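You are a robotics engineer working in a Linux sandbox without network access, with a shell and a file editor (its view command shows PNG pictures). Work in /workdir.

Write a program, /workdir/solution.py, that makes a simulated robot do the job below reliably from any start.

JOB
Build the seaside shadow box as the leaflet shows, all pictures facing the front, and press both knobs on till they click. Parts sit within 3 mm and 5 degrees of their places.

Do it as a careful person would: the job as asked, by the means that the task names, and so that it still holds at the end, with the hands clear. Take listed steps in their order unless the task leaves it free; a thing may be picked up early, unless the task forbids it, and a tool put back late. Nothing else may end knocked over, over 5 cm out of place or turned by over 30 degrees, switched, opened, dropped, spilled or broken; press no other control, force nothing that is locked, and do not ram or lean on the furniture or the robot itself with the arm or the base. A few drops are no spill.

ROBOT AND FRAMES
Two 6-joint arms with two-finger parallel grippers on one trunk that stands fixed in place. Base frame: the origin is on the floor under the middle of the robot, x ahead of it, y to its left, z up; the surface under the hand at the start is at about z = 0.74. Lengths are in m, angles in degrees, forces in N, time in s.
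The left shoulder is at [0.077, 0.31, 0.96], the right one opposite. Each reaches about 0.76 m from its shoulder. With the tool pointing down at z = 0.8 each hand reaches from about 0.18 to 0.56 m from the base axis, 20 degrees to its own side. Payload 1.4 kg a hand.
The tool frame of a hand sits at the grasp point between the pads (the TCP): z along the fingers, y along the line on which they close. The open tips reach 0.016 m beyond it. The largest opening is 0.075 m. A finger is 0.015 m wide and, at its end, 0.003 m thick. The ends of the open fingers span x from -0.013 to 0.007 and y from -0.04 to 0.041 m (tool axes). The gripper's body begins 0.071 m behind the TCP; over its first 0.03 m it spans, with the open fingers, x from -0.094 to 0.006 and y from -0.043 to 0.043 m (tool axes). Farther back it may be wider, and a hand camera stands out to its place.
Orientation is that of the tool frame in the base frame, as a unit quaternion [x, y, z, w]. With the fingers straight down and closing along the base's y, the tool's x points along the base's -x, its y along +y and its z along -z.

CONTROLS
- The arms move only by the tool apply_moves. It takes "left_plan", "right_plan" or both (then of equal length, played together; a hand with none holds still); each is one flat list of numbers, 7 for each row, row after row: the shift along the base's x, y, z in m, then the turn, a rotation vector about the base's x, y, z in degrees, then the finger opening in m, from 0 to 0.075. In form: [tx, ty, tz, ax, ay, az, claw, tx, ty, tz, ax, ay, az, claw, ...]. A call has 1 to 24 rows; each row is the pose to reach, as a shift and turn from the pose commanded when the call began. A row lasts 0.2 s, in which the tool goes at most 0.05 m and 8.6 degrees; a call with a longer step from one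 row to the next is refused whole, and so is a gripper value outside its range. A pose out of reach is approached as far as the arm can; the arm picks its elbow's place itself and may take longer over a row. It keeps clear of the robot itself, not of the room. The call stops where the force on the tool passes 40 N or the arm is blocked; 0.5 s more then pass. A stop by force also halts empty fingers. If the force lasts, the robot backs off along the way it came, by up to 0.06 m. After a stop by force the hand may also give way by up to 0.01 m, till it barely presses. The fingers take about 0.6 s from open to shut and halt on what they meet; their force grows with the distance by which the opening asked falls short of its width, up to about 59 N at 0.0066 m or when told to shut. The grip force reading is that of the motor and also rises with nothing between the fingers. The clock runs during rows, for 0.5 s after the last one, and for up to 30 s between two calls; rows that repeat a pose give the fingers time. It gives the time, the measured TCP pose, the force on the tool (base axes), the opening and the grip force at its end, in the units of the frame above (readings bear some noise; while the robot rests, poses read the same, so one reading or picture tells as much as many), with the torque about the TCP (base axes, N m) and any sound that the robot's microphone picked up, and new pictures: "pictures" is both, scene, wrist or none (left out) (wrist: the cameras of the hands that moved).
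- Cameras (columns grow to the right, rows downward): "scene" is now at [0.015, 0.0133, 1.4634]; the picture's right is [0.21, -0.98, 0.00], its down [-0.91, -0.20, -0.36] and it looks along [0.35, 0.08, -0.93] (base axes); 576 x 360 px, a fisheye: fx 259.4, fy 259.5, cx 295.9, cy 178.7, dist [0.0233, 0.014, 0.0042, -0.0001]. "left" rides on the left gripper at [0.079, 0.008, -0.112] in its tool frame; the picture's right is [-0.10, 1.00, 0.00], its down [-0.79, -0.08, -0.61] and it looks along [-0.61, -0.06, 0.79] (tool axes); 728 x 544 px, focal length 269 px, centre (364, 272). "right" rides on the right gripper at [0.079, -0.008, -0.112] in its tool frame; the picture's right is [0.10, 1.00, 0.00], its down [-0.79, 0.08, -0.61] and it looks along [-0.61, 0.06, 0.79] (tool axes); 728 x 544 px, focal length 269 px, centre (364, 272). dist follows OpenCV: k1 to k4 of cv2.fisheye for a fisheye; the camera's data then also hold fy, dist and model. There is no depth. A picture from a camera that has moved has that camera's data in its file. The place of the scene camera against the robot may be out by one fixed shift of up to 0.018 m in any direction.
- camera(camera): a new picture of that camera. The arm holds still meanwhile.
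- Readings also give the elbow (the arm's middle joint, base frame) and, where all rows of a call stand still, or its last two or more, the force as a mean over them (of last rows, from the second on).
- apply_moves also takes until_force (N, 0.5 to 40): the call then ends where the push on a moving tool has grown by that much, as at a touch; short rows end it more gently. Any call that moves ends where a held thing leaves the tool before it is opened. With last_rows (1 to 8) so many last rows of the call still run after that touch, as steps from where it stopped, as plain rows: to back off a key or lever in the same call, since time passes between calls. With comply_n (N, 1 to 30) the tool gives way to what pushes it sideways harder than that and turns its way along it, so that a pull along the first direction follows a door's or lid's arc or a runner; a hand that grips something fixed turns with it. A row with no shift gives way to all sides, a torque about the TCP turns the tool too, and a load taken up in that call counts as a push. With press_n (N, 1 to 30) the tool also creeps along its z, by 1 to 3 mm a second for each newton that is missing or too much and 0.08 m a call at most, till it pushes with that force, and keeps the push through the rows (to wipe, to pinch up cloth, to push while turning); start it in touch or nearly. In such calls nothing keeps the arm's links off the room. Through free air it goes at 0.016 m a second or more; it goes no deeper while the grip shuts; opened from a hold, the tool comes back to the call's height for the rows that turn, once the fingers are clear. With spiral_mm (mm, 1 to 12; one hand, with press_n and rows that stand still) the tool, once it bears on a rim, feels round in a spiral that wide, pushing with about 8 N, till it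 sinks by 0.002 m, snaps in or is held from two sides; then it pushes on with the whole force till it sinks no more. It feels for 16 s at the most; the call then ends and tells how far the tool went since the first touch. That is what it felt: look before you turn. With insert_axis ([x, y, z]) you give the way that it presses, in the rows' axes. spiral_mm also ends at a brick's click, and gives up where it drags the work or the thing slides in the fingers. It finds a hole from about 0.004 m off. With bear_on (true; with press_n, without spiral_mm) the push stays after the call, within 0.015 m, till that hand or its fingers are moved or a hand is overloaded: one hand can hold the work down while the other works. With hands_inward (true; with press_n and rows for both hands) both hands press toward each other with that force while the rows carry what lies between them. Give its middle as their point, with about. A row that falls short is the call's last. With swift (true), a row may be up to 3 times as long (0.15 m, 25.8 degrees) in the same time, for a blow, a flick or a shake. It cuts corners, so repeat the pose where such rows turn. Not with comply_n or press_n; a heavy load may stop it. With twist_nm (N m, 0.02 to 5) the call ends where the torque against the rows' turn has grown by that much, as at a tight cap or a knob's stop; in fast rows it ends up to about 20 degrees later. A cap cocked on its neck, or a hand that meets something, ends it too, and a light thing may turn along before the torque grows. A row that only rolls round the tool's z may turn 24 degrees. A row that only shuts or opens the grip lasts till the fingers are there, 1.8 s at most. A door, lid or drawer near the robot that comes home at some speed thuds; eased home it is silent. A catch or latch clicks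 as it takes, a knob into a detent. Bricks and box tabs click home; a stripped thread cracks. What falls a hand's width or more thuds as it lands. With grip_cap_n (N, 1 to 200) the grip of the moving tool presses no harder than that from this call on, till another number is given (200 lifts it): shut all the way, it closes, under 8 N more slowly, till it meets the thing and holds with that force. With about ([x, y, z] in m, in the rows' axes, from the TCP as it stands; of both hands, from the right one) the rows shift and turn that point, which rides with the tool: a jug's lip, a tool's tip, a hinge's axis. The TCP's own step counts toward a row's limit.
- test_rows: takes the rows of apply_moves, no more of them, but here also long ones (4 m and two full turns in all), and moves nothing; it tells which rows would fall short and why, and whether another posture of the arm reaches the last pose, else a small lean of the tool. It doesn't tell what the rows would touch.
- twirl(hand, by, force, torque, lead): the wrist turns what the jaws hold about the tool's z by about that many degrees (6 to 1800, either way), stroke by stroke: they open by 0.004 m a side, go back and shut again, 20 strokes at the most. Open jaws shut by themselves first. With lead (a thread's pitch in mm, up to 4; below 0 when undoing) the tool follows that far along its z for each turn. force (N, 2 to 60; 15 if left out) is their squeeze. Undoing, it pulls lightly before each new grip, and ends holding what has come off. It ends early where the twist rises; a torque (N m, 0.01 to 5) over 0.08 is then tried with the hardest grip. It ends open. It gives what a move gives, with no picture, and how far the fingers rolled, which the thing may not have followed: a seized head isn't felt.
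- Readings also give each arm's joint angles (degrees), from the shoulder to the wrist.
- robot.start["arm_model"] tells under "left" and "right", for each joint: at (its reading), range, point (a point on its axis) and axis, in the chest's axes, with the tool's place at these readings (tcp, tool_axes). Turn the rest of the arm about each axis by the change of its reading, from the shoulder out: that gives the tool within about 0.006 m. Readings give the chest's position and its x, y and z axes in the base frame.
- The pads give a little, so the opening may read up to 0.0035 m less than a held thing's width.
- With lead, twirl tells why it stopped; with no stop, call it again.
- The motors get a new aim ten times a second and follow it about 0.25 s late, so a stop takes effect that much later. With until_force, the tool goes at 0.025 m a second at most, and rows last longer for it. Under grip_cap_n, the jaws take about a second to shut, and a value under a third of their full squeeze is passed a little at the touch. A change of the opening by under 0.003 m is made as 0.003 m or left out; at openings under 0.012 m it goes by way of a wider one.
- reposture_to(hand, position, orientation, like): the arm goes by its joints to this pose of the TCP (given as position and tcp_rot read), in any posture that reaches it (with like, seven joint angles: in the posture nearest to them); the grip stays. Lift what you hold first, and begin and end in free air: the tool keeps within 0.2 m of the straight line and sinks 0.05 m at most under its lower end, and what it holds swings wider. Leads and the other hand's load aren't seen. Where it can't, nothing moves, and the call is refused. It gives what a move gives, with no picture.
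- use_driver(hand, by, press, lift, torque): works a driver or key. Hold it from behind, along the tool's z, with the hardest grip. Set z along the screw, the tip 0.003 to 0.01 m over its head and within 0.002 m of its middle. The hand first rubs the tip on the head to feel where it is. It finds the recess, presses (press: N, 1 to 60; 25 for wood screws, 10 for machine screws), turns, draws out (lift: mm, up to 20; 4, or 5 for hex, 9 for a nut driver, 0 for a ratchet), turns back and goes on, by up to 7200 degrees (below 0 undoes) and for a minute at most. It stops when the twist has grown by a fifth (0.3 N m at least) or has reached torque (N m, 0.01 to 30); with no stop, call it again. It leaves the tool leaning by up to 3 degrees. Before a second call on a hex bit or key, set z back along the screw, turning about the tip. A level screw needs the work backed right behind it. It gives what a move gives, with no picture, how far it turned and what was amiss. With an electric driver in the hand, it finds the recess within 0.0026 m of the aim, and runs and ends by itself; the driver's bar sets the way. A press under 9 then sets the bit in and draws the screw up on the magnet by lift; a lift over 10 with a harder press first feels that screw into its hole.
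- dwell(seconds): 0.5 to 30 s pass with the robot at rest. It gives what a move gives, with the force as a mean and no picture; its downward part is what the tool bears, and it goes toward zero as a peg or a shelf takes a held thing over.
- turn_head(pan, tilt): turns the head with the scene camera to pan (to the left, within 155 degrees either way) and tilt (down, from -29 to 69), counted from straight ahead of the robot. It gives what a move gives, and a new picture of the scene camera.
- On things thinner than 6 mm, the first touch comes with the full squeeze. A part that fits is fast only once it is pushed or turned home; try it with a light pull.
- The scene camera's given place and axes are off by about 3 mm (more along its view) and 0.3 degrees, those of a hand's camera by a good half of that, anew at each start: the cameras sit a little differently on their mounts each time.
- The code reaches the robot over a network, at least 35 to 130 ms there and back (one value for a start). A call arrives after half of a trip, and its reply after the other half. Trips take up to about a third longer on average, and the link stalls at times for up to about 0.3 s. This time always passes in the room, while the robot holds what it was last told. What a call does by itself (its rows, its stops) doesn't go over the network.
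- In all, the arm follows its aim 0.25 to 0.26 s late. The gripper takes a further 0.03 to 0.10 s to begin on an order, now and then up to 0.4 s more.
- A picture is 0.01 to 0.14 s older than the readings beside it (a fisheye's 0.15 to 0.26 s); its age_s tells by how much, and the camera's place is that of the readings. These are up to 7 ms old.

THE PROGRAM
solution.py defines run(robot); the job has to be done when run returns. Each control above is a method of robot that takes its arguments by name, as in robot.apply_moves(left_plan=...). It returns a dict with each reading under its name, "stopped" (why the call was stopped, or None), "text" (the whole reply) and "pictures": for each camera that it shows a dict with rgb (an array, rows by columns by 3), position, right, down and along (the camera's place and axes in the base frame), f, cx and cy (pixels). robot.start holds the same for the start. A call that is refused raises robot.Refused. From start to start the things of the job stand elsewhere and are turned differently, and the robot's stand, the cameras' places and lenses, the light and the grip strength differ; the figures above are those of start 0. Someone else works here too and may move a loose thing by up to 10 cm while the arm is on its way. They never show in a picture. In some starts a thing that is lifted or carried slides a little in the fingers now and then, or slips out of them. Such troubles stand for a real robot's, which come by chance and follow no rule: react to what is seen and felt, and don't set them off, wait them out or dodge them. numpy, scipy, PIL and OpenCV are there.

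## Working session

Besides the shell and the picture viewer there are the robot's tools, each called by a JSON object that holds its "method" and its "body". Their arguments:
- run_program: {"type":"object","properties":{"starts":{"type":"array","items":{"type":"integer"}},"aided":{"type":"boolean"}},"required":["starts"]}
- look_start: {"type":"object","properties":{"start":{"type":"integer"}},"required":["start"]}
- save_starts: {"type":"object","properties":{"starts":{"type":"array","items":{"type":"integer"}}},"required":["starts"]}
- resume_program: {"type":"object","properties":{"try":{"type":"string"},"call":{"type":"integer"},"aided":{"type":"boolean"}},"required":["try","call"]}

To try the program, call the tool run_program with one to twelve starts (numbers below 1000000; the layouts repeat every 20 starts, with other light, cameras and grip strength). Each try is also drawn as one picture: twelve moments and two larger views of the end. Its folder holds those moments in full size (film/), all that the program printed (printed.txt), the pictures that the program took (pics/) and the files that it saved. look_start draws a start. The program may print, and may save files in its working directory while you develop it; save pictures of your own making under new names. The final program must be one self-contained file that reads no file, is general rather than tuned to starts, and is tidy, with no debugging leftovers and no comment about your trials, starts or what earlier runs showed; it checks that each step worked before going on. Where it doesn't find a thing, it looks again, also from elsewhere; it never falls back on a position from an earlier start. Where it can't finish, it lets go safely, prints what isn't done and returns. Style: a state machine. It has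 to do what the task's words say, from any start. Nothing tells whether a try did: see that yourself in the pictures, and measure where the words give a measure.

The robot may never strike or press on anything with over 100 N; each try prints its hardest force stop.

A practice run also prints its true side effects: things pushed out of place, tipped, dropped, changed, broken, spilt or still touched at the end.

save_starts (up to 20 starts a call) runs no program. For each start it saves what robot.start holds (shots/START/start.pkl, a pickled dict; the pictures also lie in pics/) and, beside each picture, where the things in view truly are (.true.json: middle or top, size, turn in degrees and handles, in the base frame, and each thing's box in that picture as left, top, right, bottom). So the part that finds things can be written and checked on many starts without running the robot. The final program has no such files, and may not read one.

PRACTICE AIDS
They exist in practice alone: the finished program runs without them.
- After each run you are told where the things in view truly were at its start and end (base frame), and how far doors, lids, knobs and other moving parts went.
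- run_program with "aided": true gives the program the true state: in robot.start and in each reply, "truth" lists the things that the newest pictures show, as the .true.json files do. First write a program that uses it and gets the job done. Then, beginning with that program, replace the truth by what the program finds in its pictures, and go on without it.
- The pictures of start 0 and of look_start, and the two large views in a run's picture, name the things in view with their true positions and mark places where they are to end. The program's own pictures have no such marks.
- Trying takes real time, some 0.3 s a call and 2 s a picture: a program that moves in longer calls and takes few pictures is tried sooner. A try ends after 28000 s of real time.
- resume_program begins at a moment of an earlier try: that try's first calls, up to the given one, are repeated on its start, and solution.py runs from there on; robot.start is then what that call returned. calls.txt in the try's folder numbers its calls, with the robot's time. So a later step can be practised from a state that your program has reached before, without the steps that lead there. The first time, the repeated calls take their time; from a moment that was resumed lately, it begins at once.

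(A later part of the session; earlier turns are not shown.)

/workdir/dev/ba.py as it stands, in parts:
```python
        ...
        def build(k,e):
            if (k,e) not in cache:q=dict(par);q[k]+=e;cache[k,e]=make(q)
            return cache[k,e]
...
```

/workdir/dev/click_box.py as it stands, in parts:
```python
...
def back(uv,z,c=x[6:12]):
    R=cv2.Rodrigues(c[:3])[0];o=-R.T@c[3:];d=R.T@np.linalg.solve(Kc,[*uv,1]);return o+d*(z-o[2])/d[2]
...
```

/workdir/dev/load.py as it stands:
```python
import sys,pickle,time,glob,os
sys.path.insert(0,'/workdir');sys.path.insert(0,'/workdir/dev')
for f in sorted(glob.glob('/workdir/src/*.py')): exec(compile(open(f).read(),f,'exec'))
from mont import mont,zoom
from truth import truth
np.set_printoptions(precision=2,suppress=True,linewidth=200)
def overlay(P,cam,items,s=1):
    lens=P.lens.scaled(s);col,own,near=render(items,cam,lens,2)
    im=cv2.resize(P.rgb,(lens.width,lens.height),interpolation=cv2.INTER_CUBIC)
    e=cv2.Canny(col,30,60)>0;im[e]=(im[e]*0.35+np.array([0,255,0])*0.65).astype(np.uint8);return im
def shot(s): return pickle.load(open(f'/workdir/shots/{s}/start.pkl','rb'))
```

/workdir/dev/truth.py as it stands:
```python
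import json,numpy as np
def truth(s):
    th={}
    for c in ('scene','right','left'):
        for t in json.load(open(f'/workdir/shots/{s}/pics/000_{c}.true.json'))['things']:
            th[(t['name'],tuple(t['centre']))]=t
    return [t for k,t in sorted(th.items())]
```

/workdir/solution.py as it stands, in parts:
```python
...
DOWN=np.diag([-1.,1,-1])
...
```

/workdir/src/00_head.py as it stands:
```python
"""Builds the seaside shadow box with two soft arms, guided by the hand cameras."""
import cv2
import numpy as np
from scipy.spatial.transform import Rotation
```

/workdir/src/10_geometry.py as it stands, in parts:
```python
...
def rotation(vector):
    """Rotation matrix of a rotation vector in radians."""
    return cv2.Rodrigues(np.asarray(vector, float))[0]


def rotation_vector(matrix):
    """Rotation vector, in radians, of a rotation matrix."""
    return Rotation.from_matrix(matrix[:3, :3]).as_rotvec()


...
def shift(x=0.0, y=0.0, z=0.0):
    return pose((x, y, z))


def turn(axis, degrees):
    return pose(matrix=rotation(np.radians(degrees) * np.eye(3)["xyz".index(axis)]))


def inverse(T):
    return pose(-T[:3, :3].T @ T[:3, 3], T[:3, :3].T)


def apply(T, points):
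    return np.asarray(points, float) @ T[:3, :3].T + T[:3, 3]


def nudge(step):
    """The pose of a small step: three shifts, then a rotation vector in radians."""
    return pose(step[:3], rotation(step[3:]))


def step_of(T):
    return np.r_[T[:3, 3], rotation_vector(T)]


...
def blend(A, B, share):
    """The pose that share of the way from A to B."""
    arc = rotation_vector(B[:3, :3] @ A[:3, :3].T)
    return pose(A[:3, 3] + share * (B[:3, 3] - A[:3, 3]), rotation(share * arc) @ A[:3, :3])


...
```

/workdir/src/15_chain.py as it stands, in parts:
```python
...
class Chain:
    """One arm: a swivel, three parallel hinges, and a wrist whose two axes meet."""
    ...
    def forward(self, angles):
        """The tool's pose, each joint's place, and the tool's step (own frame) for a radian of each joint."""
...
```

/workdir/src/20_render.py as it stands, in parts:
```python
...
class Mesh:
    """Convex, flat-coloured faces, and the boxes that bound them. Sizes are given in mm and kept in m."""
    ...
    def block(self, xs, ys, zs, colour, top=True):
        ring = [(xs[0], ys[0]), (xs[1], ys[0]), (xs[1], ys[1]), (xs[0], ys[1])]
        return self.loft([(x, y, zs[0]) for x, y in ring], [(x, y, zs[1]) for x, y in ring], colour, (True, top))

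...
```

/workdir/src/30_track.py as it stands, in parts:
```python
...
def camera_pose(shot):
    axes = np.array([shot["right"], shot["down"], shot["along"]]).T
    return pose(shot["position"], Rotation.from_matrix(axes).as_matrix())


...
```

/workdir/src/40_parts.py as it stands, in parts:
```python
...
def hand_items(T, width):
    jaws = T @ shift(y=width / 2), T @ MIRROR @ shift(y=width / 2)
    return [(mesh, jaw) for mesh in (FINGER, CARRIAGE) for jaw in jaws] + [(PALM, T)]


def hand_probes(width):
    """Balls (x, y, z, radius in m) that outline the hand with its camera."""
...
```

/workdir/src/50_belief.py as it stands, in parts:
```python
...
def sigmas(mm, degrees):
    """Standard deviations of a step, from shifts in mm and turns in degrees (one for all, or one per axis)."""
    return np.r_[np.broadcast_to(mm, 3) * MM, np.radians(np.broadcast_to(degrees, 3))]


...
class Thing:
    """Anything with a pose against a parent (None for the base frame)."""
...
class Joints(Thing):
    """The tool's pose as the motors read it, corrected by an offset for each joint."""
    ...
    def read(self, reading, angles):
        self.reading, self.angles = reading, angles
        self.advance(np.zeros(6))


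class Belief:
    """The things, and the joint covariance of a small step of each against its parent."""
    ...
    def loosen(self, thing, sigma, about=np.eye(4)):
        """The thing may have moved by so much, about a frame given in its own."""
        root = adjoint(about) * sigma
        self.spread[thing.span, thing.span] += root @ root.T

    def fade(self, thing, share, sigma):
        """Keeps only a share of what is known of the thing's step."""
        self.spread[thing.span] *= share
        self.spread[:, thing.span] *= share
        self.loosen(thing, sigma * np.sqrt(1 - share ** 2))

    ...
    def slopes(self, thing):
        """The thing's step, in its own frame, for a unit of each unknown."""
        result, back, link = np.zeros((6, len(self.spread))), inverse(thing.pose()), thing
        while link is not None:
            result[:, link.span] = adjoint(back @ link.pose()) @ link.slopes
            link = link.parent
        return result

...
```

```bash
cd /workdir; python3 - <<'E'
exec(open('/workdir/dev/load.py').read())
log=pickle.load(open('runs/006_start10/log.pkl','rb'))
ch=Chain(shot(10),'left')
prev=None
for l in log[21:84]+log[126:]:
    T=ch.forward(l[1])[0];p=l[3][0];a=np.arctan2(p[1]-0.3,p[0]-0.06);Rz=turn('z',-np.degrees(a))[:3,:3]
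    if prev is not None: print(l[0],'move',Rz@(T[:3,3]-prev)*1000,'err',Rz@(p-T[:3,3])*1000,'rot',Rz@np.degrees(rotation_vector(l[3][1]@T[:3,:3].T)))
    prev=T[:3,3]
E
```

```text
j1 move [-0.27  0.02 -1.76] err [1.57 1.9  3.72] rot [ 0.08 -0.73  0.14]
j1 move [-0.28  0.02 -1.76] err [1.91 1.25 4.87] rot [ 0.06 -0.98  0.06]
j1 move [-0.29  0.02 -1.76] err [0.43 1.31 2.33] rot [ 0.16 -0.08  0.14]
j1 move [-0.3   0.02 -1.75] err [1.08 1.21 3.98] rot [ 0.14 -0.45  0.14]
j1 move [-0.3   0.02 -1.75] err [1.53 1.05 4.34] rot [ 0.13 -0.58  0.06]
j1 move [-0.63  0.04 -3.5 ] err [2.3  0.86 6.24] rot [ 0.09 -1.19  0.14]
j1 move [-0.66  0.05 -3.5 ] err [1.61 0.89 5.34] rot [ 0.06 -0.89  0.14]
j1 move [ 0.66 -0.05  3.5 ] err [0.18 0.73 2.14] rot [ 0.09 -0.28 -0.02]
j1 move [ 0.63 -0.04  3.5 ] err [-0.95  0.99 -1.06] rot [ 0.13  0.34 -0.02]
j1 move [ 0.6  -0.04  3.51] err [-0.49  0.96 -4.67] rot [ 0.16  0.61 -0.02]
j1 move [ 0.57 -0.04  3.51] err [-0.77  0.29 -6.38] rot [ 0.08  0.88 -0.02]
j1 move [ 0.27 -0.02  1.76] err [-0.76  0.31 -5.14] rot [ 0.1   0.55 -0.02]
j1 move [ 0.27 -0.02  1.76] err [-1.52  0.39 -6.9 ] rot [ 0.12  1.03 -0.02]
j1 move [ 0.26 -0.02  1.76] err [-0.15  0.48 -5.76] rot [ 0.13  0.48 -0.02]
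j1 move [ 0.25 -0.02  1.76] err [-0.9   0.15 -7.52] rot [ 0.15  0.84 -0.02]
j1 move [ 0.48 -0.03  3.53] err [-0.46  0.53 -7.65] rot [ 0.18  0.88 -0.02]
j1 move [ 0.45 -0.03  3.53] err [-0.27  0.77 -6.48] rot [0.1  0.81 0.06]
j1 move [ 0.41 -0.03  3.53] err [-0.11  0.8  -7.21] rot [0.02 0.85 0.14]
j1 move [ 0.38 -0.03  3.54] err [-0.28  1.18 -5.85] rot [0.05 0.66 0.14]
j1 move [ -2.23   0.16 -17.65] err [0.89 1.66 6.5 ] rot [-0.12 -1.15  0.14]
j2 move [-1.09  0.08 -0.95] err [0.07 1.8  2.95] rot [ 0.1  -0.59  0.14]
j2 move [-1.09  0.08 -0.95] err [1.08 1.37 3.4 ] rot [-0.04 -0.73  0.14]
j2 move [-1.09  0.08 -0.94] err [1.25 0.8  2.74] rot [-0.05 -0.86  0.14]
j2 move [-1.1   0.08 -0.94] err [1.01 0.94 2.78] rot [ 0.04 -0.77 -0.02]
j2 move [-1.1   0.08 -0.93] err [1.97 0.58 3.72] rot [ 0.14 -1.02 -0.03]
j2 move [-1.11  0.08 -0.93] err [0.46 0.44 3.05] rot [ 0.13 -0.47 -0.02]
j2 move [-2.22  0.16 -1.84] err [1.13 0.71 2.19] rot [ 0.09 -0.73 -0.03]
j2 move [-2.24  0.16 -1.82] err [1.39 0.84 3.11] rot [ 0.17 -0.55 -0.03]
j2 move [ 2.24 -0.16  1.82] err [-0.36  0.79  1.39] rot [ 0.21 -0.05 -0.03]
j2 move [ 2.22 -0.16  1.84] err [-0.32  0.65  1.25] rot [ 0.13 -0.01 -0.02]
j2 move [ 2.21 -0.16  1.86] err [-0.27  0.66 -0.52] rot [ 0.05  0.03 -0.02]
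j2 move [ 2.19 -0.16  1.88] err [-0.19  0.95 -0.2 ] rot [ 0.08 -0.04  0.14]
j2 move [ 1.09 -0.07  0.95] err [-0.01  0.18  1.45] rot [ 0.1  -0.02 -0.02]
j2 move [ 1.09 -0.07  0.95] err [-0.04 -0.1   1.5 ] rot [ 0.11 -0.11 -0.02]
j2 move [ 1.08 -0.08  0.96] err [0.65 0.61 2.24] rot [ 0.02 -0.21 -0.02]
j2 move [ 1.08 -0.07  0.96] err [-0.43  0.68  1.18] rot [ 0.03  0.16 -0.02]
j2 move [ 2.14 -0.14  1.94] err [-0.24 -0.09 -0.16] rot [-0.05  0.08 -0.02]
j2 move [ 2.13 -0.15  1.96] err [-0.67  0.62 -0.92] rot [-0.01  0.12 -0.02]
j2 move [ 2.11 -0.14  1.98] err [-0.51  0.48  0.41] rot [ 0.02  0.16 -0.02]
j2 move [ 2.09 -0.14  1.99] err [0.22 0.2  0.91] rot [-0.06 -0.03 -0.02]
j2 move [-10.63   0.73  -9.79] err [5.05 0.18 5.3 ] rot [-0.   -1.15 -0.02]
j3 move [-1.05  0.07  0.15] err [2.85 0.53 2.05] rot [-0.02 -0.36 -0.02]
j3 move [-1.04  0.07  0.15] err [3.54 0.25 1.8 ] rot [-0.03 -0.61 -0.02]
j3 move [-1.04  0.07  0.16] err [2.46 0.6  0.55] rot [ 0.06 -0.29  0.06]
j3 move [-1.04  0.07  0.16] err [ 2.44  0.32 -0.41] rot [ 0.05 -0.31 -0.02]
j3 move [-1.04  0.07  0.17] err [0.94 0.67 1.22] rot [ 0.03  0.01 -0.02]
j3 move [-1.04  0.07  0.17] err [1.06 0.39 0.05] rot [ 0.13 -0.01 -0.02]
j3 move [-2.08  0.15  0.35] err [-0.53  0.68 -2.6 ] rot [ 0.09  0.3  -0.02]
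j3 move [-2.08  0.15  0.37] err [ 0.42  0.53 -2.47] rot [ 0.06  0.03 -0.02]
j3 move [ 2.08 -0.15 -0.37] err [-0.53  0.54 -1.7 ] rot [ 0.21  0.3  -0.03]
j3 move [ 2.08 -0.15 -0.35] err [-1.27  0.75 -1.75] rot [ 0.13  0.45 -0.02]
j3 move [ 2.08 -0.15 -0.33] err [0.18 0.32 0.79] rot [ 0.05  0.15 -0.02]
j3 move [ 2.09 -0.15 -0.32] err [0.5  0.46 0.4 ] rot [ 0.08  0.07 -0.02]
j3 move [ 1.04 -0.07 -0.15] err [-0.48  0.46  0.65] rot [ 0.1   0.32 -0.02]
j3 move [ 1.05 -0.07 -0.15] err [ 0.67  0.04 -0.6 ] rot [ 0.    0.   -0.02]
j3 move [ 1.05 -0.07 -0.14] err [-0.24  0.25 -0.46] rot [ 0.13  0.36 -0.02]
j3 move [ 1.05 -0.07 -0.14] err [ 0.06  0.39 -1.32] rot [ 0.03  0.16 -0.02]
j3 move [ 2.09 -0.14 -0.26] err [-1.04  0.68 -1.36] rot [0.07 0.42 0.14]
j3 move [ 2.1  -0.15 -0.24] err [-1.94  0.89 -0.02] rot [0.1  0.69 0.14]
j3 move [ 2.1  -0.14 -0.22] err [-0.29  0.54  0.61] rot [0.02 0.28 0.14]
j3 move [ 2.1  -0.14 -0.21] err [-1.26  0.54 -0.28] rot [0.05 0.43 0.14]
j3 move [-10.48   0.73   1.22] err [ 0.74  0.53 -0.5 ] rot [ 0.11  0.11 -0.02]
r move [-5.08 -3.71 -2.54] err [ 1.31  1.68 -1.06] rot [ 0.38 -0.06 -0.55]
r move [ 16.06 -14.04  -4.95] err [-1.25  1.57  4.88] rot [ 0.26 -0.04 -0.06]
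r move [ 4.24 41.79 16.32] err [-0.4  -0.08 -7.33] rot [0.14 0.86 0.15]
r move [-21.95 -30.93 -18.02] err [0.62 1.11 3.28] rot [ 0.17 -1.08 -0.12]
r move [20.13 -5.64 11.52] err [-3.42  1.93 -5.74] rot [-0.06  0.92  0.36]
r move [-11.82  25.37   1.42] err [ 1.36 -2.17 -5.55] rot [-0.22  0.34 -0.37]
r move [-13.48 -10.6   -5.96] err [ 3.93  2.18 -3.49] rot [ 0.37 -0.38 -0.17]
r move [ 13.79 -11.05  -6.64] err [-0.31  0.68  3.74] rot [-0.11 -0.39 -0.12]
r move [  4.57 -10.55  -8.22] err [0.59 2.26 3.56] rot [ 0.41 -0.57  0.23]
r move [-8.81 31.06 10.36] err [ 0.1  0.4 -6.3] rot [0.55 0.62 0.28]
r move [ 1.49 -3.14  8.82] err [ 0.39  0.39 -3.82] rot [-0.15  0.61  0.04]
r move [ 13.53 -25.   -21.66] err [-2.45  0.87  5.24] rot [ 0.08 -0.3  -0.13]
r move [-10.34   3.78  13.99] err [ 0.12 -1.42 -7.15] rot [ 0.3   0.43 -0.73]
r move [  3.57  13.3  -17.58] err [-0.83 -1.77  2.33] rot [ 0.09 -0.53 -0.03]
r move [-14.16  11.45  14.33] err [ 0.6 -1.1 -6.9] rot [ 0.26  0.41 -0.3 ]
r move [18.53 -6.94 -5.93] err [-0.64  0.8   2.73] rot [-0.3  -0.01  0.43]
r move [13.62 -4.75 28.6 ] err [ -1.84  -2.06 -11.87] rot [-0.37  1.48  0.15]
r move [-14.2   -0.42  -9.06] err [ 0.55 -1.24 -6.32] rot [0.42 0.43 0.04]
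r move [-0.28 26.55 -5.53] err [ 1.92 -1.26  3.62] rot [-0.36 -0.78  0.27]
r move [-14.7  -28.48   2.02] err [ 2.24  0.86 -7.7 ] rot [-0.31  0.1  -0.05]
r move [ 20.92  -5.08 -12.  ] err [-0.31  2.1   4.9 ] rot [ 0.36 -0.52  0.53]
r move [ 2.13 20.02  9.75] err [ 0.07 -0.15 -2.45] rot [ 0.53  0.31 -0.42]
r move [-18.35  -8.74 -10.5 ] err [3.36 2.23 4.05] rot [-0.23 -0.92 -0.02]
r move [ 2.73 25.65 -2.57] err [2.54 1.14 3.71] rot [ 0.46 -0.46  0.31]
r move [ 20.67 -36.28  28.47] err [ 0.13  3.75 -6.26] rot [ 0.36  0.58 -0.23]
r move [ -2.28  12.78 -10.75] err [ 0.71 -2.46 -0.01] rot [-0.59 -0.14  0.14]
r move [13.47 -6.44  3.68] err [-2.07  2.51 -2.19] rot [-0.16  0.76  0.1 ]
r move [-33.21  11.22 -15.13] err [ 2.86 -1.58 -1.76] rot [ 0.33 -0.46 -0.05]
r move [  1.63 -21.67  -6.97] err [-0.25  0.3   3.71] rot [-0.51 -0.62 -0.26]
r move [11.85 -1.25 24.43] err [-2.91 -0.17 -8.42] rot [ 0.52  1.38 -0.05]
```

```bash
cd /workdir; cat > src/60_arm.py <<'E'
# ---------------------------------------------------------------------------
# Moving an arm
# ---------------------------------------------------------------------------
class Trouble(Exception):
    """A step did not work out."""


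class Obstacles:
    """The bounding boxes of some (mesh, pose) items."""
    FAR = 0.04

    def __init__(self, items):
        solids = [(inverse(T @ middle), half) for mesh, T in items for middle, half in mesh.solids]
        self.frames = np.array([frame for frame, _ in solids]).reshape(-1, 4, 4)
        self.halves = np.array([half for _, half in solids]).reshape(-1, 3)

    def distances(self, points, chosen=slice(None)):
        frames = self.frames[chosen]
        beyond = np.abs(points @ frames[:, :3, :3].transpose(0, 2, 1) + frames[:, None, :3, 3]) - self.halves[chosen, None]
        return np.linalg.norm(np.maximum(beyond, 0), axis=2) + np.minimum(beyond.max(2), 0)

    def clearance(self, T, probes):
        """The least gap, up to FAR, between the boxes and balls (x, y, z, radius) given in the frame T."""
        points = apply(T, probes[:, :3])
        low, high = points.min(0), points.max(0)
        frames = self.frames
        middles = -(frames[:, None, :3, 3] @ frames[:, :3, :3])[:, 0]
        extents = (self.halves[:, None] @ np.abs(frames[:, :3, :3]))[:, 0] + self.FAR + probes[:, 3].max()
        near = ((middles + extents > low) & (middles - extents < high)).all(1)
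        return min((self.distances(points, near) - probes[:, 3]).min(initial=self.FAR), self.FAR)


class Arm:
    """One arm. All poses that it is given are true ones, as the belief has them."""
    OFFSETS = np.radians([0.5, 0.7, 0.7, 3, 3, 4])
    SLACK = sigmas(1.2, 0.35)
    FRICTION = np.array([0.15, 0.8, 0.2, 0.2, 0.35, 0.25])
    STIFFNESS = np.radians([80, 80, 80, 11, 10, 10])

    def __init__(self, robot, belief, side):
        self.robot, self.belief, self.side, self.chain = robot, belief, side, Chain(robot.start, side)
        self.joints = belief.add(Joints(self.chain), self.OFFSETS)
        self.tool = belief.add(Thing("hand", None, self.joints, np.eye(4)), self.SLACK)
        self.note(robot.start)
        self.mount = inverse(self.joints.reading) @ camera_pose(robot.start["pictures"][side])
        self.camera = belief.add(Thing("camera", None, self.tool, self.mount), sigmas(1.5, 0.2))
        self.command, self.opening = self.joints.reading, self.width

    def pose(self):
        return self.tool.pose()

    def items(self):
        return hand_items(self.pose(), self.width)

    def links(self):
        """The forearm and the wrist, as rough bars."""
        bars = []
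        for a, b in zip(self.joints.places[1:5], self.joints.places[2:6]):
            length = np.linalg.norm(b - a)
            axis = np.cross((0, 0, 1), b - a)
            lean = rotation(axis / (np.linalg.norm(axis) + 1e-9) * np.arccos((b - a)[2] / length))
            bars.append((Mesh().block((-42, 42), (-42, 42), (-30, length / MM + 30), CHARCOAL), pose(a, lean)))
        return bars

    def note(self, reply):
        """Takes in the readings of a reply. What was known of the arm's give fades as it moves."""
        side = self.side
        reading = pose(reply[side + "_position"], Rotation.from_quat(reply[side + "_tcp_rot"]).as_matrix())
        distance, angle = gap(reading, self.joints.reading)
        travel = distance / 0.25 + angle / 60
        share = np.exp(-travel)
        self.tool.local = nudge(share * step_of(self.tool.local))
        self.belief.fade(self.tool, share, self.SLACK)
        self.belief.loosen(self.joints, self.OFFSETS * 0.03 * np.sqrt(travel))
        self.joints.read(reading, np.array(reply[side + "_joint angles"])[JOINTS])
        self.width, self.reply = reply[side + "_width"], reply

    def solve(self, poses):
        """Joint readings at which the tool truly has these poses, and the degrees to spare."""
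        return self.chain.solve(np.asarray(poses) @ inverse(self.tool.local), self.joints.offsets)

    def place(self, angles):
        """The tool's true pose at these joint readings."""
        return self.chain.forward(angles + self.joints.offsets)[0] @ self.tool.local

    def send(self, commands, opening=None, rest=1, pace=0.03, **options):
        """Plays commanded poses, with rows put between them as needed, and holds the last one for some rows."""
        self.opening = self.opening if opening is None else opening
        rows = []
        for a, b in zip([self.command, *commands], commands):
            count = max(1, int(np.ceil(max(np.divide(gap(a, b), (pace, 6))))))
            rows += [blend(a, b, (k + 1) / count) for k in range(count)]
        rows += [rows[-1] if rows else self.command] * rest
        for first in range(0, len(rows), 22):
            chunk, origin = rows[first:first + 22], self.command
            plan = [[*(T[:3, 3] - origin[:3, 3]), *np.degrees(rotation_vector(T[:3, :3] @ origin[:3, :3].T)), self.opening]
                    for T in chunk]
            reply = self.robot.apply_moves(**{self.side + "_plan": np.ravel(plan).tolist()}, **options)
            self.note(reply)
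            self.command = chunk[-1]
            if reply["stopped"] or "out of reach" in reply["text"]:
                self.command = self.joints.reading
                raise Trouble(f"the {self.side} arm was stopped: {reply['stopped'] or 'out of reach'}")

    def drive(self, path, **options):
        """Goes through joint readings, commanding each joint ahead by as much as its friction holds it back."""
        last = self.chain.solve(self.joints.reading)[0]
        lead, commands = self.chain.solve(self.command)[0] - last, []
        for angles in path:
            lead = np.clip(lead + angles - last, -self.FRICTION, self.FRICTION)
            last = angles
            commands.append(self.chain.forward(np.clip(angles + lead, *(self.chain.limits + (0.5, -0.5)).T))[0])
        self.send(commands, **options)

    def glide(self, poses, pace=0.01, **options):
        """Goes straight from pose to pose."""
        path = []
        for a, b in zip([self.pose(), *poses], poses):
            count = max(1, int(np.ceil(max(np.divide(gap(a, b), (pace, 4))))))
            path += [blend(a, b, (k + 1) / count) for k in range(count)]
        self.drive(self.solve(path)[0], **options)

    def rise(self, height, **options):
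        self.glide([shift(z=height) @ self.pose()], **options)

    def error(self, goal, point):
        """The shift of a point of the tool, and the turn, that would bring the tool to the goal."""
        here = self.pose()
        return apply(goal, point) - apply(here, point), rotation_vector(goal[:3, :3] @ here[:3, :3].T)

    def correct(self, move, turned, point, **options):
        """Shifts the command, and turns it about a point of the tool."""
        pivot = apply(self.pose(), point)
        self.send([pose(pivot + move, rotation(turned)) @ shift(*-pivot) @ self.command], **options)

    def settle(self, goal, point=(0, 0, 0), across=0.5 * MM, upright=2 * MM, degrees=0.4, tries=8):
        """Corrects the command until a point of the tool is where it would be at the goal."""
        for _ in range(tries):
            move, turned = self.error(goal, point)
            level = abs(move[2]) < upright
            if level and np.hypot(*move[:2]) < across and np.degrees(np.abs(turned) / (2, 2, 1)).max() < degrees:
                return True
            self.correct(move * (0.9, 0.9, 0 if level else 0.9), turned * (0.6, 0.6, 0.9), point)
        return False

    def push(self, newtons, point):
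        """Presses straight down at a point of the tool, by deflecting the soft joints."""
        angles = self.chain.solve(self.joints.reading)[0]
        force = self.pose()[:3, :3].T @ (0, 0, -newtons)
        torques = self.joints.slopes.T @ np.r_[force, np.cross(point, force)]
        lead = torques / self.STIFFNESS
        self.send([self.chain.forward(angles + lead + np.clip(lead, -self.FRICTION, self.FRICTION))[0]], rest=3, pace=0.008)

    def jaws(self, opening, **options):
        self.send([], opening, rest=4, **options)

    def route(self, goal, obstacles, probes, room=0.022):
        """Joint readings along a clear way to the goal, or None. The way may rise and draw in at either end."""
        ends = [self.joints.angles, self.solve(goal)[0]]
        places = [self.place(angles) for angles in ends]
        gaps = [obstacles.clearance(T, probes) - 1.5 * MM for T in places]

        def leg(a, b):
            distance, angle = gap(self.place(a), self.place(b))
            count = 1 + int(max(distance / 0.02, angle / 5, np.abs(b - a).max() / 5))
            path = [a + (b - a) * (k + 1) / count for k in range(count)]
            for angles in path:
                T = self.place(angles)
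                needed = min(room, *(near + 0.1 * gap(T, end)[0] for near, end in zip(gaps, places)))
                if obstacles.clearance(T, probes) < needed:
                    return None
            return path

        def corners(end):
            inward = (self.chain.points[0] - places[end][:3, 3]) * (1, 1, 0)
            inward /= np.linalg.norm(inward)
            found = []
            for lift, pull in itertools.product((0, 0.03, 0.06, 0.1, 0.15), (0, 0.04, 0.09)):
                angles = self.solve(shift(*inward * pull + (0, 0, lift)) @ places[end])[0]
                angles = np.clip(angles, *(self.chain.limits + (3, -3)).T) if lift or pull else ends[end]
                path = leg(angles, ends[1]) if end else leg(ends[0], angles)
                if path:
                    found.append((lift + 1.3 * pull, angles, path))
            return found

        for first, last in sorted(itertools.product(corners(0), corners(1)), key=lambda pair: pair[0][0] + pair[1][0]):
            middle = leg(first[1], last[1])
            if middle:
                return [*first[2], first[1], *middle, last[1], *last[2]]
        return None


E
sed -i 's/^import cv2$/import itertools\n\nimport cv2/' src/00_head.py
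cat > build.sh <<'E'
#!/bin/bash
# usage: build.sh [extra dev files]
cd /workdir; cat src/*.py "$@" > solution.py; python3 -m py_compile solution.py && wc -l solution.py
E
chmod +x build.sh
cat > dev/p1.py <<'E'
import pickle,time
def run(robot):
    t=time.time()
    belief=Belief();arms=[Arm(robot,belief,s) for s in('left','right')]
    for a,sg in zip(arms,(1,-1)):
        goal=shift(0.186,0.48*sg,0.99)@turn('z',55*sg)@DOWN
        path=a.route(goal,Obstacles([]),hand_probes(0.02))
        a.drive(path,opening=0.02)
        print(a.side,a.joints.angles,a.error(goal,(0,0,0)))
    rep=robot.turn_head(pan=0,tilt=58)
    print(rep['text'],time.time()-t)
    pickle.dump((rep,robot.start),open('out.pkl','wb'))
E
./build.sh dev/p1.py
```

```text
1290 solution.py
```

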